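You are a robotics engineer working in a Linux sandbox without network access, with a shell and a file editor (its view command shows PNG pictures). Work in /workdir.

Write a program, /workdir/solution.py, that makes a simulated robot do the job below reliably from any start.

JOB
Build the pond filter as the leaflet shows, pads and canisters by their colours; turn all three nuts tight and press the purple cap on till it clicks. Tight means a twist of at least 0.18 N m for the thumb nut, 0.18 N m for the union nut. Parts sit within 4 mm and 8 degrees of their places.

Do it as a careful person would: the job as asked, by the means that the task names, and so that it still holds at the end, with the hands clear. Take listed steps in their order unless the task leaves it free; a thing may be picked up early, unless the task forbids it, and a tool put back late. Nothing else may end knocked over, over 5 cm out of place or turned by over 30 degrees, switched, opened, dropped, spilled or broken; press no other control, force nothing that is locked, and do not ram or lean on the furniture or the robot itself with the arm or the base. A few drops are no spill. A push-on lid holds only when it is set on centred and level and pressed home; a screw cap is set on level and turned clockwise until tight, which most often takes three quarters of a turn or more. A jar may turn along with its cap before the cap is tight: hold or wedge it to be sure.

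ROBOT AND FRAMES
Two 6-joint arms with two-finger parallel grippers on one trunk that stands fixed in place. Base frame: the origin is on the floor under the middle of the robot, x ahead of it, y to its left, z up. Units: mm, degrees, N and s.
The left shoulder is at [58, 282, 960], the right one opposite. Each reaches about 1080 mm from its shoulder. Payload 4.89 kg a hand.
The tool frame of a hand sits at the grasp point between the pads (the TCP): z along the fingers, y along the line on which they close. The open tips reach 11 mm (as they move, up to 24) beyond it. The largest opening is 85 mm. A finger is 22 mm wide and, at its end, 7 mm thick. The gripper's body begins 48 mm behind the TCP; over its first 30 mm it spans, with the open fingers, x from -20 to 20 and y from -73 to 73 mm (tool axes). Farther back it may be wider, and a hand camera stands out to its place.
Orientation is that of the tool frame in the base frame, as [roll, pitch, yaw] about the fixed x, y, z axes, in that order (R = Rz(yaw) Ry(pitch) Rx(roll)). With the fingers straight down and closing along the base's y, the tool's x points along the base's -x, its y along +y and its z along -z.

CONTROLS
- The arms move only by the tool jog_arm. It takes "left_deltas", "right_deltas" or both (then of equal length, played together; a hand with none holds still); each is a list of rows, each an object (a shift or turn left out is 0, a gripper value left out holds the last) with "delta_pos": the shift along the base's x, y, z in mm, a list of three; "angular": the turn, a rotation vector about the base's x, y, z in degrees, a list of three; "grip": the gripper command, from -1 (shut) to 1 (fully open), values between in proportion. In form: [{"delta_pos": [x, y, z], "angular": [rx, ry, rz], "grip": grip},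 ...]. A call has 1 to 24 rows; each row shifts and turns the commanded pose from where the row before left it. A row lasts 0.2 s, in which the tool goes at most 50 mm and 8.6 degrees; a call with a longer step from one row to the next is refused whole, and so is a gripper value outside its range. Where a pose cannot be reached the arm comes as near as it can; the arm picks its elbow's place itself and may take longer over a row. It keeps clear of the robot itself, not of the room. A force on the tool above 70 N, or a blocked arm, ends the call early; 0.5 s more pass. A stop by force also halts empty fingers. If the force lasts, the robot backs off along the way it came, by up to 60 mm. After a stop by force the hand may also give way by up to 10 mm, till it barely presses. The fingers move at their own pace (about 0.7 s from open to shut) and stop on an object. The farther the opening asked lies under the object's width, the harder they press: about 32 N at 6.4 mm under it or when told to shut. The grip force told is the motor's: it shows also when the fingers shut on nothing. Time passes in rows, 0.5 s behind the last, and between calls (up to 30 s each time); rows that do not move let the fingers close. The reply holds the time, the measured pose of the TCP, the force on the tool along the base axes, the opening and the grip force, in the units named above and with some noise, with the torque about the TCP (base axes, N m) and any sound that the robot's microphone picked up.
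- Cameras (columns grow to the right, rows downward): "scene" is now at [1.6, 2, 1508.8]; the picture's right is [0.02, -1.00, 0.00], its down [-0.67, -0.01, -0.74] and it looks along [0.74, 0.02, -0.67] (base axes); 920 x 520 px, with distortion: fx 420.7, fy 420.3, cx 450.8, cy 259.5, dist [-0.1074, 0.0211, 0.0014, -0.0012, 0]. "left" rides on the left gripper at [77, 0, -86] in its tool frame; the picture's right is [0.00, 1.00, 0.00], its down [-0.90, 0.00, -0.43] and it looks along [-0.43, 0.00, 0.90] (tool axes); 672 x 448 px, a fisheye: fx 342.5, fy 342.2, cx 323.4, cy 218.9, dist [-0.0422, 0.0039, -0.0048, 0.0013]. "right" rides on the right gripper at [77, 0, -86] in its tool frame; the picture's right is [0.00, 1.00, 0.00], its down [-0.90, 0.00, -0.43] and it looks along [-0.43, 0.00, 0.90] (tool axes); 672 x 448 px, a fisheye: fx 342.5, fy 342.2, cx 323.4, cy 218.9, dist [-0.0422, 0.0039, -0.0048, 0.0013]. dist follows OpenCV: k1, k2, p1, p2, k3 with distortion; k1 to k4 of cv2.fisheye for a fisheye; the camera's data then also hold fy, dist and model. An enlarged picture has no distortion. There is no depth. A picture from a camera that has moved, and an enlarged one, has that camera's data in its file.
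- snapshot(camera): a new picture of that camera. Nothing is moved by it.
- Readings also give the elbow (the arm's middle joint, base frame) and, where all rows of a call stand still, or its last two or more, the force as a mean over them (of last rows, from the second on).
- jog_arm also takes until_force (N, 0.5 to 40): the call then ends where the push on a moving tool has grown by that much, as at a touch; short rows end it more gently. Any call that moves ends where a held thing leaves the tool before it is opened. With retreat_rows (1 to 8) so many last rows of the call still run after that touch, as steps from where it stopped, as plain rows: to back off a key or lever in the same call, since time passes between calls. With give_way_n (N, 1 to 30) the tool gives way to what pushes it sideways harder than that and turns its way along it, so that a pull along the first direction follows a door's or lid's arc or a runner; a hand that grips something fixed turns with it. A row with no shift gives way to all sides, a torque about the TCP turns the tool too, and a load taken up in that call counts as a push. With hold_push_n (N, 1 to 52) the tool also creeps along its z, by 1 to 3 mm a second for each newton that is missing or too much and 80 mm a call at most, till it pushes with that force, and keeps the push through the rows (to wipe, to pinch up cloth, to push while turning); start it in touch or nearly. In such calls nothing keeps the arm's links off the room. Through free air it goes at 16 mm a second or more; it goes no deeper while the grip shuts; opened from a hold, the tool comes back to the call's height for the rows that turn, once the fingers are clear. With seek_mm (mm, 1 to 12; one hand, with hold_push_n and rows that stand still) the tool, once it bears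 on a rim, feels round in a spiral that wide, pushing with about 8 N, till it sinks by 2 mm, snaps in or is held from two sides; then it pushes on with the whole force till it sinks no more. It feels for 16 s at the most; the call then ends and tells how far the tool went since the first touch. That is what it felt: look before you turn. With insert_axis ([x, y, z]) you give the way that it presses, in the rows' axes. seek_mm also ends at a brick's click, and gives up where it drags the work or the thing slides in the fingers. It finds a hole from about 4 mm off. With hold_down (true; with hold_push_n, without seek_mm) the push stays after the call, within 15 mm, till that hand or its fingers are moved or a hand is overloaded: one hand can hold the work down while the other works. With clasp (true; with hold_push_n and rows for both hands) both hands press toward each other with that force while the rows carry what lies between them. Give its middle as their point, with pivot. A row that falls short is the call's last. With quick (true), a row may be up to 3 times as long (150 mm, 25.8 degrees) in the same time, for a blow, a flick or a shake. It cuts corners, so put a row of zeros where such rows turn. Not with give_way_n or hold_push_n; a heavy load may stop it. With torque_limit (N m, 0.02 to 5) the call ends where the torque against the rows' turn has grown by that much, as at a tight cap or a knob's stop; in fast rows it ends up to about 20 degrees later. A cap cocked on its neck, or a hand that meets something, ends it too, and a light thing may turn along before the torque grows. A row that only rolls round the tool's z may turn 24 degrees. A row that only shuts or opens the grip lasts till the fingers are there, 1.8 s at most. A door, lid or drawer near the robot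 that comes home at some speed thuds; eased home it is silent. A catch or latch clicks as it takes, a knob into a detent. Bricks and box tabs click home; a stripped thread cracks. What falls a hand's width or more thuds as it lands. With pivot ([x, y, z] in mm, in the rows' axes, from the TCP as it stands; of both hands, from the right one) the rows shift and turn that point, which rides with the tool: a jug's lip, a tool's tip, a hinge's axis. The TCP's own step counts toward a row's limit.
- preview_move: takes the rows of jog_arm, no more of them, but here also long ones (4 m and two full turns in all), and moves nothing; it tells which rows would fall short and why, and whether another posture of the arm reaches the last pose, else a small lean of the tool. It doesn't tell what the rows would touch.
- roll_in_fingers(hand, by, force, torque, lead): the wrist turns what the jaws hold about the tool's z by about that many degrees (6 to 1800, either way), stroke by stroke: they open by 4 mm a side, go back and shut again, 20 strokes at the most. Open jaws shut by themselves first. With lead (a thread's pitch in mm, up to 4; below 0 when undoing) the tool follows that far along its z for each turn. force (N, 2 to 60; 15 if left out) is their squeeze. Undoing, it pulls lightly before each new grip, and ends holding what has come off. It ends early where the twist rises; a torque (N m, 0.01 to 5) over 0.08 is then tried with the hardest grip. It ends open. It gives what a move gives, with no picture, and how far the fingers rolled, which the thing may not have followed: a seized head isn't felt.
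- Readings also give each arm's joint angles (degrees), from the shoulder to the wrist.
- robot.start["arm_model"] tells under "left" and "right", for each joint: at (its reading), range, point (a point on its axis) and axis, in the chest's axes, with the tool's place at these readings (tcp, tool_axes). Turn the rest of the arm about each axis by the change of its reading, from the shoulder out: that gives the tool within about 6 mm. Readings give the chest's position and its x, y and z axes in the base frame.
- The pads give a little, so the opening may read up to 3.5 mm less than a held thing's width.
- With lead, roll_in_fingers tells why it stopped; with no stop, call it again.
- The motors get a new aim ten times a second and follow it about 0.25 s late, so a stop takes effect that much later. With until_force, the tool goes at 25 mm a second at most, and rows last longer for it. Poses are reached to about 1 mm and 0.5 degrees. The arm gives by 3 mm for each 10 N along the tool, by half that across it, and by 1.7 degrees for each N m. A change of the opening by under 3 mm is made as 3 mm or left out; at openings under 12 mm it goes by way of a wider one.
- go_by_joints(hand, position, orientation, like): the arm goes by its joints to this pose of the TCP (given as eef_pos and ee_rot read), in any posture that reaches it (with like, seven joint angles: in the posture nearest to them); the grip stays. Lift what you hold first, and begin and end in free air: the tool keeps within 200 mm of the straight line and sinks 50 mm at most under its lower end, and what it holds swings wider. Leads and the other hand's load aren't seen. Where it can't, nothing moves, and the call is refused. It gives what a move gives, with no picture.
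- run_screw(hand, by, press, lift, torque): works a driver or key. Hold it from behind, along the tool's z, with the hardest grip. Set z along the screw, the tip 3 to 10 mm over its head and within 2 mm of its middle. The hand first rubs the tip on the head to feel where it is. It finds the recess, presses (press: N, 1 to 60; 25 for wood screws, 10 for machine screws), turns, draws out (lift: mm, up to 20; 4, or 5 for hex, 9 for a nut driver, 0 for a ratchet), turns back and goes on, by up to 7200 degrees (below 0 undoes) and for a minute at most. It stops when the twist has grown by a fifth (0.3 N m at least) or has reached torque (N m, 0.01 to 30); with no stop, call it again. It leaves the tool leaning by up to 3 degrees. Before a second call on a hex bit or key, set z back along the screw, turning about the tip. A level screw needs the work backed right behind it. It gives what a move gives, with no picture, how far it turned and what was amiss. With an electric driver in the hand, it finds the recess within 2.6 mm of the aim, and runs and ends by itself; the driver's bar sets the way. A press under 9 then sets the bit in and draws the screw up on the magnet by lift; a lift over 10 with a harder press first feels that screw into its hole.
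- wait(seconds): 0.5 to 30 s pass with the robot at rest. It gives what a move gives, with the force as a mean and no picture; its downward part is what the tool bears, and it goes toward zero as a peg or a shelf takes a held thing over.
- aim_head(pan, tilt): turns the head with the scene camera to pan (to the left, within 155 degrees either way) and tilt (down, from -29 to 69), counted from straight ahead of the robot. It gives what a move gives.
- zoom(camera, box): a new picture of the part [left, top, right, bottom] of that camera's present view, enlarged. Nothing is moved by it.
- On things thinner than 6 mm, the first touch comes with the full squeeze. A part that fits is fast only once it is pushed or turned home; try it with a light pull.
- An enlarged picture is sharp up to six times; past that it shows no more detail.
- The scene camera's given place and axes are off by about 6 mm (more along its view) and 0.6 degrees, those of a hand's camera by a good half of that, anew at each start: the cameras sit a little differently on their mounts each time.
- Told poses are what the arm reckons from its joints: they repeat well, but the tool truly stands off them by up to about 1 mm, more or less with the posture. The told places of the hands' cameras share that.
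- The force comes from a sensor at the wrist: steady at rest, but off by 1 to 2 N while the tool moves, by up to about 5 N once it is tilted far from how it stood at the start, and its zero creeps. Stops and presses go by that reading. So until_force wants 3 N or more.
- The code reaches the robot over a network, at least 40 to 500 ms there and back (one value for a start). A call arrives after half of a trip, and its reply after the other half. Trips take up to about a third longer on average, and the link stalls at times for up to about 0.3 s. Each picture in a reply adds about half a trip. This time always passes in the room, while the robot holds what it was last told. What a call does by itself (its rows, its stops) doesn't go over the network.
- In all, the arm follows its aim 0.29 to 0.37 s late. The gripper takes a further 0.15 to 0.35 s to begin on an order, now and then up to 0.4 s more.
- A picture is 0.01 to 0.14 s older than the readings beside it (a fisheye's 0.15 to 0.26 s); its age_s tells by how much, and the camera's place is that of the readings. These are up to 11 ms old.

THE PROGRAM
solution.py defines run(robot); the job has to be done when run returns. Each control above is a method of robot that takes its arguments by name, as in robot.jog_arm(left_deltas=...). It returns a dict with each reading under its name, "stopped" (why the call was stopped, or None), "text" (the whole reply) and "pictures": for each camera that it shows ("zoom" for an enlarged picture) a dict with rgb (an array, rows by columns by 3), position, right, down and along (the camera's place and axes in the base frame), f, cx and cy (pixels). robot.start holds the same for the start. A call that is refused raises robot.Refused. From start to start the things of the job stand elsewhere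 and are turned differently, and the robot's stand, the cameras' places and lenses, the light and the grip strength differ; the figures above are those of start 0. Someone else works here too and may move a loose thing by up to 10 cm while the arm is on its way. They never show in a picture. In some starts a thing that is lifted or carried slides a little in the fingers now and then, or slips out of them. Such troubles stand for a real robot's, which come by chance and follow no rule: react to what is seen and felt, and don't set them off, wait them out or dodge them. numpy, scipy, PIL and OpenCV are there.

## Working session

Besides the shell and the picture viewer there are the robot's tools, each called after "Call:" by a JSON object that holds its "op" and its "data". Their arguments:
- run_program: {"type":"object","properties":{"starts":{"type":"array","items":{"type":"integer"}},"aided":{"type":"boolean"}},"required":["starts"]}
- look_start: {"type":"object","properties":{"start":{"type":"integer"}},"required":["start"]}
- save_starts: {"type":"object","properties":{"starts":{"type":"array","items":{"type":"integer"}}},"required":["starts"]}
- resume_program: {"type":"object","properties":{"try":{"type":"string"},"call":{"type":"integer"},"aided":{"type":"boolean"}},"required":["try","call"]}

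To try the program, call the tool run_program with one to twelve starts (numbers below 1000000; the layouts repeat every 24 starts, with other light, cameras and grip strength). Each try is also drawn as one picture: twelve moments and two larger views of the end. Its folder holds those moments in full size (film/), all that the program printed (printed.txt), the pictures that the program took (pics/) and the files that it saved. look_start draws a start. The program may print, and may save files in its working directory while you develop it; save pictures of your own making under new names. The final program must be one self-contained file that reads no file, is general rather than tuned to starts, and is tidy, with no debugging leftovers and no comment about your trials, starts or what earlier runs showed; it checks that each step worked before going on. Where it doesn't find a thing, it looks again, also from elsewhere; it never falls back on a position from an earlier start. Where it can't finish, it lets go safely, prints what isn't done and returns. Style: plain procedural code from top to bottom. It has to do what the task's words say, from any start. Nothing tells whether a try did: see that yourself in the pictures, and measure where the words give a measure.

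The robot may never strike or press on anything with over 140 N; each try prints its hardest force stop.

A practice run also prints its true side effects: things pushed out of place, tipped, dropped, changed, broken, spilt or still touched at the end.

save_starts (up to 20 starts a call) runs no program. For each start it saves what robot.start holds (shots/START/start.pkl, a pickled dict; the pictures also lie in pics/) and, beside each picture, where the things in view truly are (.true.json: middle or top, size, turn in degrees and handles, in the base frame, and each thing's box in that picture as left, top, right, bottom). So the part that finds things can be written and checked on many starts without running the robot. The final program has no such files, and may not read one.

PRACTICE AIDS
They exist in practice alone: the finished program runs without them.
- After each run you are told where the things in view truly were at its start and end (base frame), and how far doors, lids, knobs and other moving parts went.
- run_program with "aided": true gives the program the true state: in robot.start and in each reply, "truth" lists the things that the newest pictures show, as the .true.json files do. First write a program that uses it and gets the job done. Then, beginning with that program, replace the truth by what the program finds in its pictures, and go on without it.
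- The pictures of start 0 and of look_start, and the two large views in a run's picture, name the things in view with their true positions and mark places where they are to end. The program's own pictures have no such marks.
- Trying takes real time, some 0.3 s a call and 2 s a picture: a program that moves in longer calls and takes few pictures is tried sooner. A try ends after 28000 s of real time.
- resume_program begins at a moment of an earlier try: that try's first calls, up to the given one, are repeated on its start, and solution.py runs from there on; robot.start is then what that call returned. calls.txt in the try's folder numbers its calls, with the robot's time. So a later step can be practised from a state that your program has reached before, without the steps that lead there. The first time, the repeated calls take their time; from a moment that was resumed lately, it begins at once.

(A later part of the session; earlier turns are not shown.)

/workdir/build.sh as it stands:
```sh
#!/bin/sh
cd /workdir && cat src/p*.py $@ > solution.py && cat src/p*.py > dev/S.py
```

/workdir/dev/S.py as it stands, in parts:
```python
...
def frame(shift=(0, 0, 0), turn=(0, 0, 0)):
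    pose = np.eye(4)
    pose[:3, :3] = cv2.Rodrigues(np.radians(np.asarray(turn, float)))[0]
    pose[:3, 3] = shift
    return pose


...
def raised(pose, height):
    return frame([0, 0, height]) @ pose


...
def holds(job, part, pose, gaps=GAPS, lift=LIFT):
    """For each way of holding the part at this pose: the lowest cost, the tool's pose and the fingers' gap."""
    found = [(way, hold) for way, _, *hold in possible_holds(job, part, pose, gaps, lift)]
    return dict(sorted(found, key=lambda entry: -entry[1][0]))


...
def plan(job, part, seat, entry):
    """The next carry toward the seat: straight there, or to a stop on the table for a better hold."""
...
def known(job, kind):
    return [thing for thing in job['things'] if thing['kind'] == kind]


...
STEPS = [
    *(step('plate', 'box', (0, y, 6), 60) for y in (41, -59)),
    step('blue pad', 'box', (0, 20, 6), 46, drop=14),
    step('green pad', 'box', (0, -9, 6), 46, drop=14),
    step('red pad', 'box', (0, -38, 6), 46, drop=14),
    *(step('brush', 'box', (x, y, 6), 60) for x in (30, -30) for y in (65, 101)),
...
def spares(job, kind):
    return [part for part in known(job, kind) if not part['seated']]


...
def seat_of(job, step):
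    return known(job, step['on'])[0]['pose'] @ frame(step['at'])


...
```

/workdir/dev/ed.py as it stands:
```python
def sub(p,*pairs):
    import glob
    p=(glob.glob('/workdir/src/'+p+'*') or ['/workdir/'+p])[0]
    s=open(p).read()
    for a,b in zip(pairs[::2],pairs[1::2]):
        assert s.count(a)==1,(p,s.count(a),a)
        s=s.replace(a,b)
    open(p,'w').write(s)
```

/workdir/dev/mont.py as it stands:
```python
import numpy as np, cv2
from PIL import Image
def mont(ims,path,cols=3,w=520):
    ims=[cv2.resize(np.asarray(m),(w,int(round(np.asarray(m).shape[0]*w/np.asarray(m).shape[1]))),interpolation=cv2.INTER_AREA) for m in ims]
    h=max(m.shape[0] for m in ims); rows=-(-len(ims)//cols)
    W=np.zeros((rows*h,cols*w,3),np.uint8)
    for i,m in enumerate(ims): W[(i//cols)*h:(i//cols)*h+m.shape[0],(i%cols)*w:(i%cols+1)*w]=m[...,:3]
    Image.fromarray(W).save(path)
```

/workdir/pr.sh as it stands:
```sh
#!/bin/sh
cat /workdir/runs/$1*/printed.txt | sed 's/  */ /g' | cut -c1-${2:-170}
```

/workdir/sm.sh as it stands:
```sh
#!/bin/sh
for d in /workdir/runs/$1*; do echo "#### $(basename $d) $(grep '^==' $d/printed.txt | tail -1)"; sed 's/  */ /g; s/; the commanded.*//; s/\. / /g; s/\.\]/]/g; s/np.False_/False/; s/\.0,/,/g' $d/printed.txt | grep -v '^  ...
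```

```bash
cd /workdir && ./sm.sh 034 140 24
```

```text
#### 034_start25 == cap (0, -92, 32.6) True  call 497  t=1219
 take False thumb nut ('right', 0, -45) 85.3 0.0 call 229
The pond filter is built.
#### 034_start26 == cap (0, -92, 32.6) True  call 514  t=1213
 !! 70 stopped in row 10 (left hand): the held thing left the tool
 put False 4.8 call 70
 SCOUR 27 blue pad [885 90] 0.88 [879 113 814] t46 TRUE[ 0.2 0.6 -0.4] y-94 t46 5s
 lower False [0.4 0.1 3.5] [-0.6, 0.6, 2.8] True 28.1 call 263
The pond filter is built.
#### 034_start27 == red pad (0, -38, 6) False  call 276  t=678
 plan red pad [888 387 740] None 4.8s
 SCOUR 34 red pad [895 370] 0.88 [889 387 781] t0 TRUE[ 0.8 -0 0.3] y-79 t0 5s
 plan red pad [889 387 740] None 4.1s
 ASIDE ('red pad', ('left', 0, 0), [735, 595, 740.0])
 plan red pad [735 595 740] None 3.8s
 SCOUR 43 red pad [735 610] 0.93 [736 595 780] t0 TRUE[ 0.7 -0.1 1.1] y-79 t0 5s
 plan red pad [736 595 739] None 3.9s
 ASIDE ('red pad', ('left', 0, 0), [920, 355, 740.0])
 plan red pad [920 355 739] None 2.8s
 SCOUR 52 red pad [935 370] 0.90 [920 355 780] t0 TRUE[ 0.8 -0.3 0.6] y-79 t0 5s
 plan red pad [920 355 739] None 3.0s
 ASIDE ('red pad', ('left', 0, 0), [735, 595, 740.0])
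 plan red pad [736 595 739] None 4.1s
 SCOUR 61 red pad [735 610] 0.91 [737 595 780] t0 TRUE[ 0.3 -0.8 1.1] y-79 t0 4s
 plan red pad [737 595 739] None 3.7s
 ASIDE ('red pad', ('left', 0, 0), [920, 355, 740.0])
 plan red pad [919 355 740] None 3.1s
 SCOUR 70 red pad [935 370] 0.90 [920 355 780] t0 TRUE[ 0.6 -0.3 0.8] y-80 t0 5s
 plan red pad [920 355 739] None 2.9s
 ASIDE ('red pad', ('left', 0, 0), [735, 595, 740.0])
 plan red pad [736 595 739] None 3.8s
 SCOUR 79 red pad [735 610] 0.91 [737 594 780] t0 TRUE[ 0.3 -0.5 1.1] y-80 t0 4s
 plan red pad [737 595 739] None 3.6s
 ASIDE ('red pad', ('left', 0, 0), [790, 375, 740.0])
#### 034_start28 == cap (0, -92, 32.6) True  call 547  t=1340
 lower False [ 0.6 0 55.7] [-3.2, 0, 2.8] True 9.9 call 60
 SCOUR 94 union nut [ 855 -260] 0.87 [ 863 -290 749] t0 4s
 take False union nut ('left', 0, -30) 85.3 0.2 call 428
The pond filter is built.
#### 034_start29 == cap (0, -92, 32.6) True  call 526  t=1265
 !! 86 stopped in row 5 (left hand): the held thing left the tool
 put False 4.0 call 86
 SCOUR 31 green pad [885 199] 0.84 [874 229 779] t0 TRUE[0.2 0.9 1.7] y-91 t0 4s
 SCOUR 83 thumb nut [1045 -401] 0.79 [1102 -401 752] t87 TRUE[-211.6 259.9 82.2] y-157 t0 4s
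 take False thumb nut ('right', 1, 0) 85.2 0.1 call 325
The pond filter is built.
#### 034_start30 == cap (0, -92, 32.6) True  call 521  t=1303
 SCOUR 19 plate [845 450] 0.87 [848 452 787] t3 TRUE[ 0.1 -0.3 0.3] y-112 t3 3s
 take False plate ('left', 0, -5) 85.2 0.2 call 43
 FILTER 0 [ 1 0.6 -0 -0 0 -0.1] TRUE[-0.7 -0.2 0.2] y-90 t0
The pond filter is built.
#### 034_start31 == cap (0, -92, 32.6) True  call 489  t=1093
The pond filter is built.
#### 034_start32 == red pad (0, -38, 6) False  call 331  t=795
 SURVEY scene 12 19 missing ['union nut'] 6s lying ['thumb nut', 'thumb nut']
 SCOUR 36 union nut [ 725 -391] 0.84 [ 729 -410 749] t0 4s
 plan red pad [878 409 740] None 5.8s
 SCOUR 59 red pad [885 409] 0.83 [879 409 781] t0 TRUE[0.1 0.6 0.3] y-85 t0 4s
 plan red pad [879 409 740] None 5.4s
 ASIDE ('red pad', ('left', 0, 0), [685, 305, 741.0])
 plan red pad [686 304 740] None 4.3s
 SCOUR 68 red pad [685 289] 0.83 [686 304 781] t0 TRUE[-0.2 0.2 0.3] y-85 t0 4s
 plan red pad [686 304 740] None 4.4s
 ASIDE ('red pad', ('left', 0, 0), [910, 315, 741.0])
 plan red pad [910 315 740] None 5.3s
 SCOUR 77 red pad [925 329] 0.78 [910 315 781] t0 TRUE[-0.2 0 0.5] y-85 t0 4s
 plan red pad [910 315 740] None 5.0s
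 ASIDE ('red pad', ('left', 0, 0), [690, 305, 741.0])
 plan red pad [690 304 740] None 5.0s
 SCOUR 86 red pad [685 289] 0.84 [691 304 781] t0 TRUE[-0.7 0.1 0.5] y-85 t0 4s
 plan red pad [691 304 740] None 4.7s
 ASIDE ('red pad', ('left', 0, 0), [910, 315, 741.0])
 plan red pad [910 315 740] None 4.9s
 SCOUR 95 red pad [925 329] 0.79 [910 315 780] t0 TRUE[-0.1 -0.3 0.9] y-85 t0 4s
 plan red pad [910 315 739] None 5.6s
 ASIDE ('red pad', ('left', 0, 0), [690, 305, 741.0])
 plan red pad [690 304 740] None 4.4s
 SCOUR 104 red pad [685 289] 0.83 [691 304 781] t0 TRUE[-0.6 0.2 0.4] y-85 t0 4s
```

```bash
cd /workdir/dev && cat > g11.py <<'EOF'
from dv import *
import glob,collections
R=collections.defaultdict(list)
for f in sorted(glob.glob('/workdir/runs/034*/job*.pkl')+glob.glob('/workdir/runs/028*/job*.pkl')):
    job=pickle.load(open(f,'rb')); job['misgrips']=[]
    if job['done']>=len(STEPS): continue
    st=STEPS[job['done']]; P=spares(job,st['kind'])
    if not P: continue
    seat=raised(seat_of(job,st),st['drop']+st['proud'])
    R[job['done']].append([sum(w[1]==0 for w in holds(job,P[0],seat,[g],st['entry']+25)) for g in (3.5,2,.5)])
for k in sorted(R): print(STEPS[k]['kind'],np.min(R[k],0),np.median(R[k],0),(np.array(R[k])==0).sum(0),len(R[k]))
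EOF
OPENBLAS_NUM_THREADS=1 timeout 570 python g11.py
```

```text
plate [11 11 11] [21. 21. 21.] [0 0 0] 14
plate [13 13 13] [21. 21. 21.] [0 0 0] 14
blue pad [ 0 13 13] [20. 20. 20.] [1 0 0] 14
green pad [12 12 12] [21. 21. 21.] [0 0 0] 14
red pad [0 3 3] [21.5 22.  22. ] [5 0 0] 16
brush [16 16 16] [22.5 22.5 22.5] [0 0 0] 12
brush [18 18 18] [24.  24.5 24.5] [0 0 0] 12
brush [26 27 27] [33.5 34.  34. ] [0 0 0] 12
brush [23 24 24] [31. 31. 31.] [0 0 0] 13
black canister [19 16 18] [28. 28. 28.] [0 0 0] 11
white canister [34 34 34] [39. 39. 39.] [0 0 0] 11
lid [1 1 1] [6. 6. 6.] [0 0 0] 11
thumb nut [28 28 28] [35. 35. 35.] [0 0 0] 11
thumb nut [20 20 20] [29. 29. 29.] [0 0 0] 11
hose tail [22 22 22] [32. 32. 32.] [0 0 0] 11
union nut [18 18 18] [32. 32. 32.] [0 0 0] 11
sleeve [24 24 24] [32. 32. 32.] [0 0 0] 11
lamp [24 24 24] [32. 32. 32.] [0 0 0] 11
cap [26 26 26] [34. 34. 34.] [0 0 0] 11
```

```bash
cd /workdir && ./pr.sh 034_start28 150 | awk '/== plate \(0, 41/{f=1} f{print} /== plate \(0, -59/{exit}' | grep -v 'm side'; ./pr.sh 034_start26 150 | grep -B4 -A5 'lower False'
```

```text
== plate (0, 41, 6) True call 47 t=119
 plan plate [854. 544. 745.] ('6.0', ('left', 0, -20), True, [940.0, 41.0, 745.0]) 0.2s
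 m 20 plate [ 0.8 -0.1 -0. 0. -0. 0.2] 0.58 TRUE[0.4 1.2 0.7] y-89 t3
 m 20 plate [ 0.8 -0.1 -0. 0. -0. 0.2] 0.57 TRUE[0.4 1.2 0.7] y-89 t3
 m 20 plate [-1.1 -3.5 0. -3.2 0.4 0.2] 0.76 TRUE[ 0.4 -0.1 0.7] y-89 t3
 m 20 plate [-1. -3.7 0. 0.6 0.2 0.2] 0.76 TRUE[ 0.4 -0.1 0.7] y-89 t3
 m 20 plate [-0.3 2.8 0. -2.6 -0. -1.9] 0.50 TRUE[0.8 2.9 0.7] y-89 t3
 take True plate ('left', 0, -20) 9.9 33.6 call 54
 m 21 plate [-0.5 -0.1 0.1 0.5 0.4 0.1] 0.67 TRUE[0.6 0.3 0.6] y-90 t1
 m 21 plate [-1.2 -0.1 -0.2 0.5 1.1 0.1] 0.65 TRUE[0.5 0.3 0.1] y-90 t1
 lower False [ 0.6 0. 55.7] [-3.2, 0.0, 2.8] True 9.9 call 60
 m 23 plate [-0.2 -0.1 0.2 -0. -0. 0. ] 0.66 TRUE[0.1 1.1 0.6] y-90 t0
 m 23 plate [-0.2 -0. 0.2 -0. -0. 0. ] 0.66 TRUE[0.1 1. 0.6] y-90 t0
 lower True [ 0.1 -0.1 -0.2] [1.5, -1.8, 2.4] False 9.9 call 66
 m 25 plate [-0.1 0.1 0.1 0.1 -0.1 0. ] 0.96 TRUE[1.2 0.4 0.5] y-90 t0
 m 25 plate [-0.9 0.1 1.2 0.1 -0.1 0. ] 0.95 TRUE[ 2. 0.4 -0.4] y-90 t0
 inspect True plate [-0.1 0.1 0.1] 0.2 TRUE[1.1 0.5 0.7] y-90 t0
== plate (0, -59, 6) True call 69 t=157
 take True thumb nut ('right', 0, -45) 28.1 43.0 call 257
 m side 73 lid [ 0.3 0.8 1.6 0. -0.1 -0.2] 0.72 TRUE[-0. 2.1 -0.1] y-90 t0
 m 72 thumb nut [ 1.2 0.1 -0.2 -0.2 -0.5 0.2] 0.83 TRUE[ 20.2 -308.2 -119.9] y75 t87
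 m 72 thumb nut [ 1.3 0.1 -0.3 -0.2 -0.6 0.2] 0.83 TRUE[ 20.2 -308.2 -119.9] y75 t87
 lower False [0.4 0.1 3.5] [-0.6, 0.6, 2.8] True 28.1 call 263
 m side 75 lid [ 0.2 0.7 2.1 0. -0. -0.2] 0.72 TRUE[-1.2 1.7 0.5] y-90 t0
 m 74 thumb nut [ 0.1 -0. -0.2 -0. 0.1 0. ] 0.84 TRUE[ 20. -307.8 -119.1] y75 t87
 m 74 thumb nut [ 0.1 0. -0.2 0. 0.1 -0. ] 0.84 TRUE[ 20. -307.8 -119.1] y75 t87
 lower True [ 0.2 -0.3 -0.2] [-0.9, -0.5, 5.1] False 28.1 call 269
 m 76 thumb nut [ 1. 0.2 -0.1 0.1 0.6 0. ] 0.76 TRUE[ 18.5 -308.9 -87.2] y75 t87
```

```bash
cd /workdir/dev && python - <<'EOF'
from ed import sub
sub('p6',"last = holds(job, part, seat, [NARROW_GAP], entry + 25)","last = holds(job, part, seat, SEAT_GAPS, entry + 25)",
"GAPS = USUAL_GAP, NARROW_GAP, WIDE_GAP = 7, 3.5, 16","GAPS, SEAT_GAPS = (7, 3.5, 16), (3.5, 2, .5)")
EOF
grep -n "_GAP\b" ../src/*.py; cd ..; ./build.sh; cd dev; cat > g12.py <<'EOF'
from dv import *
import glob,collections
for f in sorted(glob.glob('/workdir/runs/034*/job*.pkl')+glob.glob('/workdir/runs/028*/job*.pkl')):
    job=pickle.load(open(f,'rb')); job['misgrips']=[]
    if job['done'] not in(4,11): continue
    st=STEPS[job['done']]; P=spares(job,st['kind'])
    if not P: continue
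    seat=raised(seat_of(job,st),st['drop']+st['proud']); H=holds(job,P[0],seat,SEAT_GAPS,st['entry']+25)
    D=collections.defaultdict(list)
    for w in H: D[w[0][0]+str(w[1])].append(w[2])
    m=plan(job,P[0],seat,st['entry'])
    print(f.split('/')[-2][4:],st['kind'],seat[:2,3].round(),*['%s:%d..%d'%(k,min(v),max(v)) for k,v in sorted(D.items()) if st['kind']=='lid' or k[1]=='0'],m and (m['way'],round(m['cost']),bool(m['final'])))
EOF
OPENBLAS_NUM_THREADS=1 timeout 570 python g12.py
```

```text
start10 red pad [890. 112.] l0:-50..0 r0:-50..50 (('left', 0, -5), 37, True)
start10 lid [890. 150.] l0:-10..30 l1:-30..10 l2:-50..0 r2:-50..-35 r3:35..50 (('left', 1, -5), 4, True)
start11 red pad [890.  62.] l0:-50..-5 r0:-50..40 (('left', 0, -10), 22, True)
start18 lid [890. 150.] l0:-10..30 l1:-30..10 l2:-50..0 r2:-50..-35 r3:35..50 (('left', 1, -5), 4, True)
start18 red pad [890. 112.] l0:-50..0 r0:-50..50 (('left', 0, -5), 22, True)
start19 lid [890.  -1.] l0:20..30 l1:-30..-20 l2:-50..-10 r0:-30..-20 r1:20..30 r2:-50..-10 (('right', 0, -20), 8, True)
start19 red pad [890. -39.] l0:-50..35 r0:-50..-5 (('left', 6, -45), 91, False)
start24 lid [890.  -0.] l0:20..30 l1:-30..-20 l2:-50..-10 r0:-30..-20 r1:20..30 r2:-50..-10 (('right', 0, -20), 8, True)
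start24 red pad [890. -38.] l0:-50..35 r0:-50..-5 (('left', 0, -20), 24, True)
start9 red pad [890.  62.] l0:-50..-5 r0:-50..40 (('left', 0, -10), 22, True)
start9 lid [890. 100.] l0:0..30 l1:-30..0 l2:-50..0 r2:-50..-25 r3:25..50 (('left', 0, 10), 5, True)
start25 lid [891.  99.] l0:0..30 l1:-30..0 l2:-50..0 r2:-50..-25 r3:25..50 (('left', 1, -10), 5, True)
start25 red pad [891.  61.] l0:-50..-5 r0:-50..40 (('left', 0, -10), 22, True)
start26 red pad [890.  12.] l0:-50..-10 r0:-50..20 (('left', 0, -25), 26, True)
start26 lid [890.  50.] l0:10..30 l1:-30..-10 l2:-50..-5 r0:-30..-30 r1:30..30 r2:-50..-15 r3:15..40 (('left', 1, -15), 6, True)
start27 red pad [940.  12.] l0:-50..-20 r0:-50..-25 (('left', 0, -25), 40, True)
start27 red pad [940.  12.] l0:-50..-20 r0:-50..-25 (('left', 0, -25), 40, True)
start28 red pad [940.  62.] l0:-50..-15 r0:-50..35 (('left', 0, -20), 24, True)
start28 lid [940. 100.] l0:30..30 l1:-30..-30 l2:-50..-10 r2:-50..-40 r3:40..45 (('left', 2, -15), 11, True)
start29 red pad [890. -39.] l0:-50..35 r0:-50..-5 (('left', 0, -20), 24, True)
start29 lid [890.  -1.] l0:20..30 l1:-30..-20 l2:-50..-10 r0:-30..-20 r1:20..30 r2:-50..-10 (('right', 0, -20), 8, True)
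start30 red pad [890.  12.] l0:-50..-10 r0:-50..20 (('left', 0, -15), 23, True)
start30 lid [890.  50.] l0:10..30 l1:-30..-10 l2:-50..-5 r0:-30..-30 r1:30..30 r2:-50..-15 r3:15..40 (('left', 1, -15), 6, True)
start31 lid [890.  -0.] l0:20..30 l1:-30..-20 l2:-50..-10 r0:-30..-20 r1:20..30 r2:-50..-10 (('left', 1, -20), 8, True)
start31 red pad [890. -38.] l0:-50..35 r0:-50..-5 (('left', 0, -20), 24, True)
start32 red pad [890.  11.] l0:-20..-20 r0:-20..20 (('left', 0, -20), 39, True)
start32 red pad [890.  11.] l0:-20..-20 r0:-20..20 (('left', 0, -20), 39, True)
```

```bash
cd /workdir/dev && python - <<'EOF'
from ed import sub
sub('p9',"""            part['seated'] = True
""","""            part.update(seated=True, pose=part['pose'] if part['kind'] == 'lid' else seat)
""")
EOF
cd ..; ./build.sh; cd dev; cat > g13.py <<'EOF'
from dv import *
import glob,copy
F=[f for f in sorted(glob.glob('/workdir/runs/034*/job*.pkl'))]
J=[j for j in (pickle.load(open(f,'rb')) for f in F) if j['done']==11]
for j0 in J[:2]:
  for x,y in ((940,0),(940,50),(940,150),(990,100),(840,0),(890,-50)):
    for flip in (0,180):
        job=copy.deepcopy(j0); job['misgrips']=[]; d=frame([x-job['box']['pose'][0,3],y-job['box']['pose'][1,3],0])
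        for t in job['things']: t['pose']=d@t['pose']
        p=known(job,'lid')[0]; p['pose']=p['pose']@frame(turn=[0,0,flip]); st=STEPS[11]; r=[]
        for k in range(4):
            m=plan(job,p,seat_of(job,st),st['entry']); r.append(m and (m['way'],round(m['cost'])))
            if not m or m['final']: break
            p['pose']=m['goal']
        print(x,y,flip,*r,flush=True)
EOF
OPENBLAS_NUM_THREADS=1 timeout 570 python g13.py
```

```text
940 0 0 (('left', 2, -25), 13)
940 0 180 (('left', 0, 0), 32) (('left', 2, -25), 13)
940 50 0 (('left', 2, -20), 12)
940 50 180 (('left', 0, 0), 31) (('left', 2, -20), 12)
940 150 0 (('left', 1, -25), 9)
940 150 180 (('left', 0, 25), 9)
990 100 0 (('left', 2, -25), 14)
990 100 180 (('left', 0, 0), 33) (('left', 2, -25), 14)
840 0 0 (('left', 1, -10), 4)
840 0 180 (('left', 0, 10), 5)
890 -50 0 (('right', 0, -15), 6)
890 -50 180 (('right', 1, 20), 6)
940 0 0 (('left', 2, -25), 13)
940 0 180 (('left', 0, 0), 32) (('left', 2, -25), 13)
940 50 0 (('left', 2, -20), 12)
940 50 180 (('left', 0, 0), 31) (('left', 2, -20), 12)
940 150 0 (('left', 1, -25), 9)
940 150 180 (('left', 0, 25), 9)
990 100 0 (('left', 2, -25), 14)
990 100 180 (('left', 0, 0), 33) (('left', 2, -25), 14)
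840 0 0 (('right', 0, -10), 4)
840 0 180 (('right', 1, 10), 5)
890 -50 0 (('right', 0, -15), 6)
890 -50 180 (('right', 1, 20), 6)
```

```bash
cd /workdir && ./build.sh dev/log.py
```

```text
(no output)
```

Call:
{"op": "run_program", "data": {"starts": [27,32,33,35,36,37,38,39,40,41], "aided": true}}

```text
start 27: the program ran to its end; ended at 1244 s after 505 calls; force stops 0; side effects: none; picture: runs/035_start27/film.png
truly, at the start (base frame, mm): filter brush middle [750.0, 246.0, 781.0], turned 85.0 degrees; filter brush middle [844.0, 251.0, 781.0], turned 105.0 degrees; filter brush middle [1044.0, 486.0, 781.0], turned -87.0 degrees; filter brush middle [728.0, 323.0, 781.0], turned -140.0 degrees; slotted plate middle [823.0, 511.0, 787.0], turned -76.0 degrees; slotted plate middle [835.0, 465.0, 787.0], turned -76.0 degrees; coarse foam pad middle [844.0, 301.0, 781.0], turned -91.0 degrees; medium foam pad middle [1022.0, 261.0, 781.0], turned -118.0 degrees; fine foam pad middle [890.0, 387.0, 781.0], turned -79.0 degrees; zeolite canister middle [735.0, -190.0, 781.0], turned -132.0 degrees; carbon canister middle [711.0, -277.0, 781.0], turned 138.0 degrees; filter lid middle [749.0, 46.0, 769.0], turned -92.0 degrees; quartz sleeve middle [793.0, -459.0, 792.0], turned -118.0 degrees; ultraviolet lamp middle [838.0, -250.0, 796.0], turned -88.0 degrees; hose tail middle [840.0, -318.0, 794.0], turned -88.0 degrees; thumb nut middle [998.0, -220.0, 753.0], turned 66.0 degrees
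truly, at the end (base frame, mm): filter brush middle [970.0, 150.0, 787.0], turned 85.0 degrees; filter brush middle [970.0, 115.0, 787.0], turned 31.0 degrees; filter brush middle [911.0, 151.0, 787.0], turned -162.0 degrees; filter brush middle [909.0, 115.0, 787.0], turned 161.0 degrees; slotted plate middle [940.0, 91.0, 787.0], turned -90.0 degrees; coarse foam pad middle [940.0, 70.0, 787.0], turned -90.0 degrees; medium foam pad middle [940.0, 41.0, 787.0], turned -90.0 degrees; fine foam pad middle [940.0, 12.0, 787.0], turned -90.0 degrees; zeolite canister middle [902.0, -42.0, 787.0], turned -130.0 degrees; carbon canister middle [978.0, -43.0, 787.0], turned 168.0 degrees; filter lid middle [940.0, 49.0, 835.0], turned -90.0 degrees; quartz sleeve middle [940.0, -44.0, 809.0], turned -74.0 degrees; ultraviolet lamp middle [940.0, -43.0, 826.0], turned -61.0 degrees; hose tail middle [941.0, 132.0, 865.0], turned -77.0 degrees; thumb nut middle [939.0, -92.0, 834.0], turned -101.0 degrees; thumb nut middle [940.0, 190.0, 834.0], turned 158.0 degrees

start 32: the program ran to its end; ended at 1273 s after 547 calls; force stops 0; side effects: none; picture: runs/035_start32/film.png
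truly, at the start (base frame, mm): filter brush middle [752.0, 379.0, 781.0], turned 120.0 degrees; filter brush middle [1045.0, 398.0, 781.0], turned 113.0 degrees; filter brush middle [633.0, 222.0, 781.0], turned 95.0 degrees; filter brush middle [747.0, 520.0, 781.0], turned 44.0 degrees; slotted plate middle [948.0, 514.0, 787.0], turned -94.0 degrees; slotted plate middle [945.0, 466.0, 787.0], turned -94.0 degrees; coarse foam pad middle [793.0, 282.0, 781.0], turned -74.0 degrees; medium foam pad middle [943.0, 288.0, 781.0], turned -129.0 degrees; fine foam pad middle [879.0, 410.0, 781.0], turned -85.0 degrees; zeolite canister middle [706.0, -274.0, 781.0], turned -165.0 degrees; carbon canister middle [790.0, -271.0, 781.0], turned -137.0 degrees; filter lid middle [699.0, 24.0, 769.0], turned -90.0 degrees; quartz sleeve middle [671.0, -375.0, 792.0], turned 164.0 degrees; ultraviolet lamp middle [879.0, -269.0, 796.0], turned -97.0 degrees; hose tail middle [871.0, -336.0, 794.0], turned -97.0 degrees; thumb nut middle [750.0, -191.0, 753.0], turned 87.0 degrees
truly, at the end (base frame, mm): filter brush middle [920.0, 150.0, 787.0], turned 15.0 degrees; filter brush middle [861.0, 151.0, 787.0], turned 37.0 degrees; filter brush middle [860.0, 116.0, 787.0], turned 20.0 degrees; filter brush middle [920.0, 115.0, 787.0], turned 44.0 degrees; slotted plate middle [891.0, 92.0, 787.0], turned -90.0 degrees; coarse foam pad middle [890.0, 71.0, 787.0], turned -90.0 degrees; medium foam pad middle [890.0, 42.0, 787.0], turned -90.0 degrees; fine foam pad middle [891.0, 13.0, 787.0], turned -90.0 degrees; zeolite canister middle [853.0, -41.0, 787.0], turned -150.0 degrees; carbon canister middle [928.0, -42.0, 787.0], turned -107.0 degrees; filter lid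 middle [890.0, 51.0, 835.0], turned -90.0 degrees; quartz sleeve middle [890.0, -42.0, 809.0], turned -136.0 degrees; ultraviolet lamp middle [890.0, -41.0, 826.0], turned -60.0 degrees; hose tail middle [890.0, 133.0, 865.0], turned -75.0 degrees; thumb nut middle [890.0, -91.0, 834.0], turned -148.0 degrees; thumb nut middle [890.0, 191.0, 834.0], turned -148.0 degrees

start 33: the program ran to its end; ended at 1146 s after 505 calls; force stops 0; side effects: none; picture: runs/035_start33/film.png
truly, at the start (base frame, mm): filter brush middle [746.0, 297.0, 781.0], turned -89.0 degrees; filter brush middle [841.0, 623.0, 781.0], turned 178.0 degrees; filter brush middle [682.0, 394.0, 781.0], turned 82.0 degrees; filter brush middle [949.0, 415.0, 781.0], turned 142.0 degrees; slotted plate middle [832.0, 525.0, 787.0], turned -98.0 degrees; slotted plate middle [826.0, 478.0, 787.0], turned -98.0 degrees; coarse foam pad middle [824.0, 366.0, 781.0], turned -90.0 degrees; medium foam pad middle [878.0, 306.0, 781.0], turned -86.0 degrees; fine foam pad middle [802.0, 424.0, 781.0], turned -93.0 degrees; zeolite canister middle [713.0, -140.0, 781.0], turned -46.0 degrees; carbon canister middle [759.0, -281.0, 781.0], turned 9.0 degrees; filter lid middle [696.0, 84.0, 769.0], turned 90.0 degrees; quartz sleeve middle [863.0, -214.0, 792.0], turned -152.0 degrees; ultraviolet lamp middle [954.0, -177.0, 796.0], turned -103.0 degrees; hose tail middle [939.0, -243.0, 794.0], turned -103.0 degrees; thumb nut middle [800.0, -137.0, 753.0], turned -63.0 degrees
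truly, at the end (base frame, mm): filter brush middle [920.0, 165.0, 787.0], turned -179.0 degrees; filter brush middle [860.0, 164.0, 787.0], turned 73.0 degrees; filter brush middle [919.0, 200.0, 787.0], turned 127.0 degrees; filter brush middle [861.0, 200.0, 787.0], turned 21.0 degrees; slotted plate middle [889.0, 40.0, 787.0], turned -90.0 degrees; slotted plate middle [890.0, 141.0, 787.0], turned -90.0 degrees; coarse foam pad middle [890.0, 120.0, 787.0], turned -90.0 degrees; medium foam pad middle [890.0, 91.0, 787.0], turned -90.0 degrees; fine foam pad middle [891.0, 61.0, 787.0], turned -90.0 degrees; zeolite canister middle [852.0, 7.0, 787.0], turned -31.0 degrees; carbon canister middle [927.0, 7.0, 787.0], turned 38.0 degrees; filter lid middle [890.0, 99.0, 835.0], turned -90.0 degrees; quartz sleeve middle [890.0, 7.0, 809.0], turned -152.0 degrees; hose tail middle [889.0, 182.0, 865.0], turned -143.0 degrees; thumb nut middle [890.0, 240.0, 834.0], turned 95.0 degrees; thumb nut middle [889.0, -42.0, 834.0], turned -101.0 degrees

start 35: the program ran to its end; ended at 1193 s after 492 calls; force stops 0; side effects: none; picture: runs/035_start35/film.png
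truly, at the start (base frame, mm): filter brush middle [814.0, 519.0, 781.0], turned -44.0 degrees; filter brush middle [822.0, 432.0, 781.0], turned -119.0 degrees; filter brush middle [696.0, 501.0, 781.0], turned -63.0 degrees; filter brush middle [669.0, 441.0, 781.0], turned -77.0 degrees; slotted plate middle [942.0, 525.0, 787.0], turned -91.0 degrees; slotted plate middle [941.0, 477.0, 787.0], turned -91.0 degrees; coarse foam pad middle [854.0, 366.0, 781.0], turned -80.0 degrees; medium foam pad middle [935.0, 293.0, 781.0], turned 99.0 degrees; fine foam pad middle [705.0, 333.0, 781.0], turned -121.0 degrees; zeolite canister middle [756.0, -96.0, 781.0], turned -160.0 degrees; carbon canister middle [653.0, -152.0, 781.0], turned 163.0 degrees; filter lid middle [700.0, 114.0, 769.0], turned -93.0 degrees; quartz sleeve middle [967.0, -95.0, 792.0], turned 173.0 degrees; ultraviolet lamp middle [865.0, -187.0, 796.0], turned -85.0 degrees; hose tail middle [871.0, -255.0, 794.0], turned -85.0 degrees; thumb nut middle [675.0, -338.0, 753.0], turned -3.0 degrees
truly, at the end (base frame, mm): filter brush middle [920.0, 201.0, 787.0], turned 1.0 degrees; filter brush middle [920.0, 166.0, 787.0], turned 136.0 degrees; filter brush middle [861.0, 201.0, 787.0], turned -168.0 degrees; filter brush middle [861.0, 166.0, 787.0], turned -166.0 degrees; slotted plate middle [889.0, 42.0, 787.0], turned -90.0 degrees; slotted plate middle [891.0, 142.0, 787.0], turned -90.0 degrees; coarse foam pad middle [891.0, 121.0, 787.0], turned -90.0 degrees; medium foam pad middle [890.0, 92.0, 787.0], turned 90.0 degrees; fine foam pad middle [890.0, 63.0, 787.0], turned -90.0 degrees; zeolite canister middle [852.0, 9.0, 787.0], turned -145.0 degrees; carbon canister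 middle [927.0, 9.0, 787.0], turned 178.0 degrees; filter lid middle [890.0, 100.0, 835.0], turned -90.0 degrees; ultraviolet lamp middle [890.0, 8.0, 826.0], turned -45.0 degrees; hose tail middle [890.0, 183.0, 865.0], turned -61.0 degrees; thumb nut middle [890.0, -40.0, 834.0], turned -102.0 degrees; thumb nut middle [890.0, 242.0, 834.0], turned -134.0 degrees

start 36: the program ran to its end; ended at 1530 s after 542 calls; force stops 0; side effects: none; picture: runs/035_start36/film.png
truly, at the start (base frame, mm): filter brush middle [701.0, 394.0, 781.0], turned 87.0 degrees; filter brush middle [792.0, 639.0, 781.0], turned 149.0 degrees; filter brush middle [674.0, 484.0, 781.0], turned 47.0 degrees; filter brush middle [932.0, 377.0, 781.0], turned -139.0 degrees; slotted plate middle [983.0, 566.0, 787.0], turned -117.0 degrees; slotted plate middle [962.0, 523.0, 787.0], turned -117.0 degrees; coarse foam pad middle [835.0, 361.0, 781.0], turned -75.0 degrees; medium foam pad middle [756.0, 289.0, 781.0], turned 84.0 degrees; fine foam pad middle [765.0, 491.0, 781.0], turned -34.0 degrees; zeolite canister middle [776.0, -165.0, 781.0], turned -60.0 degrees; carbon canister middle [678.0, -313.0, 781.0], turned -31.0 degrees; filter lid middle [695.0, 82.0, 769.0], turned -92.0 degrees; quartz sleeve middle [713.0, -163.0, 792.0], turned -12.0 degrees; ultraviolet lamp middle [895.0, -215.0, 796.0], turned -90.0 degrees; hose tail middle [895.0, -283.0, 794.0], turned -90.0 degrees; thumb nut middle [768.0, -267.0, 753.0], turned -179.0 degrees
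truly, at the end (base frame, mm): filter brush middle [861.0, 201.0, 787.0], turned -18.0 degrees; filter brush middle [860.0, 165.0, 787.0], turned -43.0 degrees; filter brush middle [920.0, 200.0, 787.0], turned -76.0 degrees; slotted plate middle [890.0, 41.0, 787.0], turned -90.0 degrees; slotted plate middle [891.0, 140.0, 787.0], turned -90.0 degrees; coarse foam pad middle [890.0, 120.0, 787.0], turned -90.0 degrees; medium foam pad middle [891.0, 91.0, 787.0], turned 90.0 degrees; fine foam pad middle [891.0, 62.0, 787.0], turned -90.0 degrees; zeolite canister middle [853.0, 7.0, 787.0], turned -60.0 degrees; carbon canister middle [928.0, 8.0, 787.0], turned -1.0 degrees; filter lid middle [890.0, 100.0, 835.0], turned -90.0 degrees; quartz sleeve middle [890.0, 8.0, 809.0], turned -14.0 degrees; ultraviolet lamp middle [891.0, 8.0, 826.0], turned -60.0 degrees; hose tail middle [890.0, 183.0, 865.0], turned -76.0 degrees; thumb nut middle [890.0, 240.0, 834.0], turned 169.0 degrees; thumb nut middle [890.0, -42.0, 834.0], turned 8.0 degrees

start 37: the program ran to its end; ended at 1129 s after 479 calls; force stops 0; side effects: none; picture: runs/035_start37/film.png
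truly, at the start (base frame, mm): filter brush middle [879.0, 376.0, 781.0], turned 50.0 degrees; filter brush middle [763.0, 437.0, 781.0], turned 14.0 degrees; filter brush middle [733.0, 556.0, 781.0], turned 177.0 degrees; filter brush middle [880.0, 663.0, 781.0], turned -63.0 degrees; slotted plate middle [915.0, 556.0, 787.0], turned -87.0 degrees; slotted plate middle [917.0, 508.0, 787.0], turned -87.0 degrees; coarse foam pad middle [767.0, 367.0, 781.0], turned 93.0 degrees; medium foam pad middle [846.0, 312.0, 781.0], turned 82.0 degrees; fine foam pad middle [926.0, 456.0, 781.0], turned -97.0 degrees; zeolite canister middle [779.0, -223.0, 781.0], turned 131.0 degrees; carbon canister middle [656.0, -137.0, 781.0], turned 93.0 degrees; filter lid middle [727.0, 99.0, 769.0], turned -83.0 degrees; quartz sleeve middle [967.0, -202.0, 792.0], turned 99.0 degrees; ultraviolet lamp middle [887.0, -180.0, 796.0], turned -93.0 degrees; hose tail middle [883.0, -248.0, 794.0], turned -93.0 degrees; thumb nut middle [648.0, -372.0, 753.0], turned -176.0 degrees
truly, at the end (base frame, mm): filter brush middle [920.0, 200.0, 787.0], turned 109.0 degrees; filter brush middle [861.0, 165.0, 787.0], turned -76.0 degrees; filter brush middle [861.0, 201.0, 787.0], turned 57.0 degrees; filter brush middle [921.0, 165.0, 787.0], turned 176.0 degrees; slotted plate middle [890.0, 140.0, 787.0], turned -90.0 degrees; coarse foam pad middle [892.0, 120.0, 787.0], turned 90.0 degrees; medium foam pad middle [891.0, 91.0, 787.0], turned 90.0 degrees; fine foam pad middle [890.0, 62.0, 787.0], turned -90.0 degrees; zeolite canister middle [852.0, 8.0, 787.0], turned 147.0 degrees; carbon canister middle [928.0, 8.0, 787.0], turned 107.0 degrees; filter lid middle [890.0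, 100.0, 835.0], turned -90.0 degrees; quartz sleeve middle [891.0, 8.0, 809.0], turned 146.0 degrees; ultraviolet lamp middle [891.0, 7.0, 826.0], turned -60.0 degrees; hose tail middle [891.0, 182.0, 865.0], turned -73.0 degrees; thumb nut middle [890.0, -41.0, 834.0], turned -112.0 degrees; thumb nut middle [891.0, 241.0, 834.0], turned 63.0 degrees

start 38: the program ran to its end; ended at 1426 s after 527 calls; force stops 0; side effects: none; picture: runs/035_start38/film.png
truly, at the start (base frame, mm): filter brush middle [662.0, 403.0, 781.0], turned 18.0 degrees; filter brush middle [867.0, 590.0, 781.0], turned -80.0 degrees; filter brush middle [1051.0, 338.0, 781.0], turned -22.0 degrees; filter brush middle [729.0, 317.0, 781.0], turned -164.0 degrees; slotted plate middle [950.0, 528.0, 787.0], turned -85.0 degrees; slotted plate middle [953.0, 480.0, 787.0], turned -85.0 degrees; coarse foam pad middle [869.0, 371.0, 781.0], turned -80.0 degrees; medium foam pad middle [922.0, 295.0, 781.0], turned -101.0 degrees; fine foam pad middle [803.0, 535.0, 781.0], turned 2.0 degrees; zeolite canister middle [720.0, -140.0, 781.0], turned -56.0 degrees; carbon canister middle [645.0, -168.0, 781.0], turned 56.0 degrees; filter lid middle [744.0, 93.0, 769.0], turned -90.0 degrees; quartz sleeve middle [965.0, -147.0, 792.0], turned -56.0 degrees; ultraviolet lamp middle [880.0, -212.0, 796.0], turned -99.0 degrees; hose tail middle [869.0, -279.0, 794.0], turned -99.0 degrees; thumb nut middle [740.0, -254.0, 753.0], turned -112.0 degrees
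truly, at the end (base frame, mm): filter brush middle [920.0, 201.0, 787.0], turned 83.0 degrees; filter brush middle [860.0, 165.0, 787.0], turned -170.0 degrees; filter brush middle [861.0, 201.0, 787.0], turned -96.0 degrees; filter brush middle [920.0, 165.0, 787.0], turned 105.0 degrees; slotted plate middle [891.0, 41.0, 787.0], turned -90.0 degrees; slotted plate middle [891.0, 141.0, 787.0], turned -90.0 degrees; coarse foam pad middle [891.0, 119.0, 787.0], turned -90.0 degrees; medium foam pad middle [890.0, 91.0, 787.0], turned -90.0 degrees; fine foam pad middle [891.0, 62.0, 787.0], turned -90.0 degrees; zeolite canister middle [853.0, 8.0, 787.0], turned -37.0 degrees; carbon canister middle [928.0, 7.0, 787.0], turned 69.0 degrees; filter lid middle [890.0, 99.0, 835.0], turned -90.0 degrees; quartz sleeve middle [935.0, -202.0, 753.0], turned -23.0 degrees; ultraviolet lamp middle [880.0, -212.0, 796.0], turned -100.0 degrees; hose tail middle [890.0, 182.0, 865.0], turned -76.0 degrees; thumb nut middle [891.0, 241.0, 834.0], turned -148.0 degrees

start 39: the program ran to its end; ended at 1102 s after 488 calls; force stops 0; side effects: none; picture: runs/035_start39/film.png
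truly, at the start (base frame, mm): filter brush middle [658.0, 273.0, 781.0], turned 39.0 degrees; filter brush middle [918.0, 541.0, 781.0], turned -171.0 degrees; filter brush middle [671.0, 393.0, 781.0], turned -135.0 degrees; filter brush middle [953.0, 207.0, 781.0], turned -96.0 degrees; slotted plate middle [867.0, 360.0, 787.0], turned -96.0 degrees; slotted plate middle [862.0, 312.0, 787.0], turned -96.0 degrees; coarse foam pad middle [758.0, 247.0, 781.0], turned -91.0 degrees; medium foam pad middle [843.0, 191.0, 781.0], turned -96.0 degrees; fine foam pad middle [739.0, 341.0, 781.0], turned 168.0 degrees; zeolite canister middle [674.0, -226.0, 781.0], turned -101.0 degrees; carbon canister middle [766.0, -296.0, 781.0], turned -167.0 degrees; filter lid middle [696.0, 51.0, 769.0], turned -89.0 degrees; quartz sleeve middle [822.0, -225.0, 792.0], turned 29.0 degrees; ultraviolet lamp middle [872.0, -294.0, 796.0], turned -83.0 degrees; hose tail middle [880.0, -361.0, 794.0], turned -83.0 degrees; thumb nut middle [681.0, -325.0, 753.0], turned -108.0 degrees
truly, at the end (base frame, mm): filter brush middle [860.0, 65.0, 787.0], turned -36.0 degrees; filter brush middle [860.0, 101.0, 787.0], turned 120.0 degrees; filter brush middle [920.0, 65.0, 787.0], turned -81.0 degrees; slotted plate middle [890.0, -60.0, 787.0], turned -90.0 degrees; slotted plate middle [890.0, 41.0, 787.0], turned -90.0 degrees; coarse foam pad middle [891.0, 20.0, 787.0], turned -90.0 degrees; medium foam pad middle [891.0, -9.0, 787.0], turned -90.0 degrees; fine foam pad middle [891.0, -38.0, 787.0], turned 90.0 degrees; zeolite canister middle [852.0, -92.0, 787.0], turned -86.0 degrees; carbon canister middle [928.0, -92.0, 787.0], turned -152.0 degrees; filter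 lid middle [890.0, 0.0, 835.0], turned -90.0 degrees; quartz sleeve middle [891.0, -92.0, 809.0], turned 30.0 degrees; ultraviolet lamp middle [890.0, -92.0, 826.0], turned -60.0 degrees; hose tail middle [889.0, 82.0, 865.0], turned -89.0 degrees; thumb nut middle [890.0, -141.0, 834.0], turned -155.0 degrees; thumb nut middle [890.0, 141.0, 834.0], turned 169.0 degrees

start 40: the program ran to its end; ended at 1270 s after 496 calls; force stops 0; side effects: none; picture: runs/035_start40/film.png
truly, at the start (base frame, mm): filter brush middle [726.0, 597.0, 781.0], turned 44.0 degrees; filter brush middle [679.0, 513.0, 781.0], turned 22.0 degrees; filter brush middle [658.0, 620.0, 781.0], turned -54.0 degrees; filter brush middle [805.0, 452.0, 781.0], turned 176.0 degrees; slotted plate middle [953.0, 509.0, 787.0], turned -106.0 degrees; slotted plate middle [940.0, 462.0, 787.0], turned -106.0 degrees; coarse foam pad middle [853.0, 369.0, 781.0], turned -114.0 degrees; medium foam pad middle [839.0, 289.0, 781.0], turned -86.0 degrees; fine foam pad middle [649.0, 345.0, 781.0], turned 167.0 degrees; zeolite canister middle [667.0, -124.0, 781.0], turned 165.0 degrees; carbon canister middle [740.0, -257.0, 781.0], turned 86.0 degrees; filter lid middle [723.0, 93.0, 769.0], turned -94.0 degrees; quartz sleeve middle [994.0, -281.0, 792.0], turned 168.0 degrees; ultraviolet lamp middle [895.0, -215.0, 796.0], turned -90.0 degrees; hose tail middle [895.0, -283.0, 794.0], turned -90.0 degrees; thumb nut middle [1004.0, -364.0, 753.0], turned 128.0 degrees
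truly, at the end (base frame, mm): filter brush middle [860.0, 164.0, 787.0], turned -61.0 degrees; filter brush middle [860.0, 201.0, 787.0], turned -82.0 degrees; filter brush middle [919.0, 200.0, 787.0], turned -23.0 degrees; filter brush middle [919.0, 165.0, 787.0], turned 71.0 degrees; slotted plate middle [890.0, 41.0, 787.0], turned -90.0 degrees; slotted plate middle [889.0, 141.0, 787.0], turned -90.0 degrees; coarse foam pad middle [890.0, 120.0, 787.0], turned -90.0 degrees; medium foam pad middle [891.0, 91.0, 787.0], turned -90.0 degrees; fine foam pad middle [890.0, 61.0, 787.0], turned 90.0 degrees; zeolite canister middle [852.0, 8.0, 787.0], turned 179.0 degrees; carbon canister middle [927.0, 8.0, 787.0], turned 101.0 degrees; filter lid middle [890.0, 100.0, 835.0], turned -90.0 degrees; quartz sleeve middle [891.0, 7.0, 809.0], turned -149.0 degrees; ultraviolet lamp middle [891.0, 7.0, 826.0], turned -45.0 degrees; hose tail middle [890.0, 182.0, 865.0], turned -89.0 degrees; thumb nut middle [890.0, 240.0, 834.0], turned 173.0 degrees

start 41: the program ran to its end; ended at 1150 s after 498 calls; force stops 0; side effects: none; picture: runs/035_start41/film.png
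truly, at the start (base frame, mm): filter brush middle [799.0, 366.0, 781.0], turned 68.0 degrees; filter brush middle [996.0, 620.0, 781.0], turned -27.0 degrees; filter brush middle [702.0, 355.0, 781.0], turned 32.0 degrees; filter brush middle [719.0, 589.0, 781.0], turned 97.0 degrees; slotted plate middle [860.0, 532.0, 787.0], turned -95.0 degrees; slotted plate middle [856.0, 484.0, 787.0], turned -95.0 degrees; coarse foam pad middle [1042.0, 347.0, 781.0], turned 174.0 degrees; medium foam pad middle [906.0, 329.0, 781.0], turned 113.0 degrees; fine foam pad middle [913.0, 430.0, 781.0], turned -88.0 degrees; zeolite canister middle [774.0, -109.0, 781.0], turned 45.0 degrees; carbon canister middle [678.0, -233.0, 781.0], turned 33.0 degrees; filter lid middle [708.0, 135.0, 769.0], turned -92.0 degrees; quartz sleeve middle [775.0, -277.0, 792.0], turned -18.0 degrees; ultraviolet lamp middle [992.0, -249.0, 796.0], turned -100.0 degrees; hose tail middle [980.0, -316.0, 794.0], turned -100.0 degrees; thumb nut middle [664.0, -418.0, 753.0], turned 143.0 degrees
truly, at the end (base frame, mm): filter brush middle [920.0, 201.0, 787.0], turned 129.0 degrees; filter brush middle [861.0, 201.0, 787.0], turned 18.0 degrees; filter brush middle [861.0, 166.0, 787.0], turned -43.0 degrees; filter brush middle [920.0, 165.0, 787.0], turned -22.0 degrees; slotted plate middle [890.0, 41.0, 787.0], turned -90.0 degrees; slotted plate middle [890.0, 141.0, 787.0], turned -90.0 degrees; coarse foam pad middle [890.0, 121.0, 787.0], turned -90.0 degrees; medium foam pad middle [891.0, 91.0, 787.0], turned 90.0 degrees; fine foam pad middle [890.0, 62.0, 787.0], turned -90.0 degrees; zeolite canister middle [852.0, 8.0, 787.0], turned 60.0 degrees; carbon canister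 middle [928.0, 7.0, 787.0], turned 62.0 degrees; filter lid middle [891.0, 101.0, 835.0], turned -90.0 degrees; quartz sleeve middle [890.0, 9.0, 809.0], turned 14.0 degrees; ultraviolet lamp middle [891.0, 9.0, 826.0], turned -75.0 degrees; hose tail middle [891.0, 184.0, 865.0], turned -75.0 degrees; thumb nut middle [891.0, 241.0, 834.0], turned -146.0 degrees
```

```bash
cd /workdir && ./sm.sh 035 140 20
```

```text
#### 035_start27 == cap (0, -92, 32.6) True  call 504  t=1239
The pond filter is built.
#### 035_start32 == cap (0, -92, 32.6) True  call 546  t=1268
 SURVEY scene 12 19 missing ['union nut'] 5s lying ['thumb nut', 'thumb nut']
 SCOUR 36 union nut [ 725 -391] 0.83 [ 729 -410 749] t0 3s
 FILTER 0 [ 0.5 0.9 0 0 0 -0.2] TRUE[-0.6 0.1 -0 ] y-90 t0
The pond filter is built.
#### 035_start33 == cap (0, -92, 32.6) True  call 504  t=1141
 !! 167 stopped in row 10 (left hand): the held thing left the tool
 SCOUR 51 brush [925 340] 0.84 [914 341 781] t0 TRUE[0.7 0 0.3] y112 t0 3s
The pond filter is built.
#### 035_start35 == cap (0, -92, 32.6) True  call 491  t=1188
 SURVEY scene 12 19 missing ['sleeve'] 6s lying ['thumb nut', 'thumb nut']
 SCOUR 16 sleeve [965 -60] 0.92 [967 -94 792] t0 TRUE[ 0.1 -0.6 0.1] y173 t0 3s
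 FILTER 0 [-0 1.1 0 0 0 -0.1] TRUE[-0 -0.1 0.3] y-90 t0
The pond filter is built.
#### 035_start36 == cap (0, -92, 32.6) True  call 541  t=1524
 SCOUR 67 thumb nut [ 685 -340] 0.75 [ 685 -337 752] t86 TRUE[83.2 69.7 0.6] y-179 t87 3s
 take False thumb nut ('right', 0, -45) 84.9 0.2 call 250
 lower False [ 0.8 -0.6 4 ] [-2.4, 2.5, 4.1] True 26.9 call 364
The pond filter is built.
#### 035_start37 == cap (0, -92, 32.6) True  call 478  t=1124
The pond filter is built.
#### 035_start38 == sleeve (0, -92, -48.6) False  call 526  t=1407
 SURVEY scene 12 19 missing ['brush'] 7s lying ['thumb nut', 'thumb nut']
 SCOUR 16 brush [925 620] 0.83 [867 589 781] t0 TRUE[ 0.2 0.5 -0 ] y-80 t0 3s
 !! 434 stopped in row 3 (right hand): the held thing left the tool
 SCOUR 103 sleeve [ 965 -140] 0.94 [ 964 -145 792] t0 TRUE[0 0.1 0.5] y-61 t0 3s
 take False sleeve ('right', 0, -20) 85.2 0.1 call 448
 !! 457 stopped in row 3 (left hand): the held thing left the tool
 SCOUR 110 sleeve [ 925 -180] 0.87 [ 940 -205 753] t88 TRUE[0.3 0.3 0.7] y-25 t87 3s
 take False sleeve ('left', 0, -50) 85.2 0.0 call 471
 plan sleeve [ 959 -157 751] None 0.5s
 SCOUR 116 sleeve [ 925 -180] 0.87 [ 940 -205 753] t88 TRUE[-0 0.3 0.9] y-25 t87 3s
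 plan sleeve [ 960 -157 751] None 0.4s
 ASIDE None
 PUSH right [ 946 -284 766] [ 0 0.7 -0.7] [-2 16 0] 10s
 FILTER 1 [ 0 0 0 0 -0 0] TRUE[ 0.1 -0.5 0.7] y-90 t0
 SCOUR 126 sleeve [ 925 -180] 0.89 [ 935 -202 753] t88 TRUE[-0.4 -0.2 0.1] y-23 t88 3s
 plan sleeve [ 954 -153 751] None 0.4s
 SCOUR 132 sleeve [ 925 -180] 0.88 [ 935 -202 753] t88 TRUE[-0.5 -0.2 -0 ] y-23 t88 3s
 plan sleeve [ 954 -153 751] None 0.5s
 ASIDE None
 PUSH None 10s
#### 035_start39 == cap (0, -92, 32.6) True  call 487  t=1097
The pond filter is built.
#### 035_start40 == cap (0, -92, 32.6) True  call 495  t=1264
The pond filter is built.
#### 035_start41 == cap (0, -92, 32.6) True  call 497  t=1145
 FILTER 0 [ 0.4 1 0 -0 0 -0.1] TRUE[-0.8 -0.9 -0.1] y-90 t0
The pond filter is built.
```

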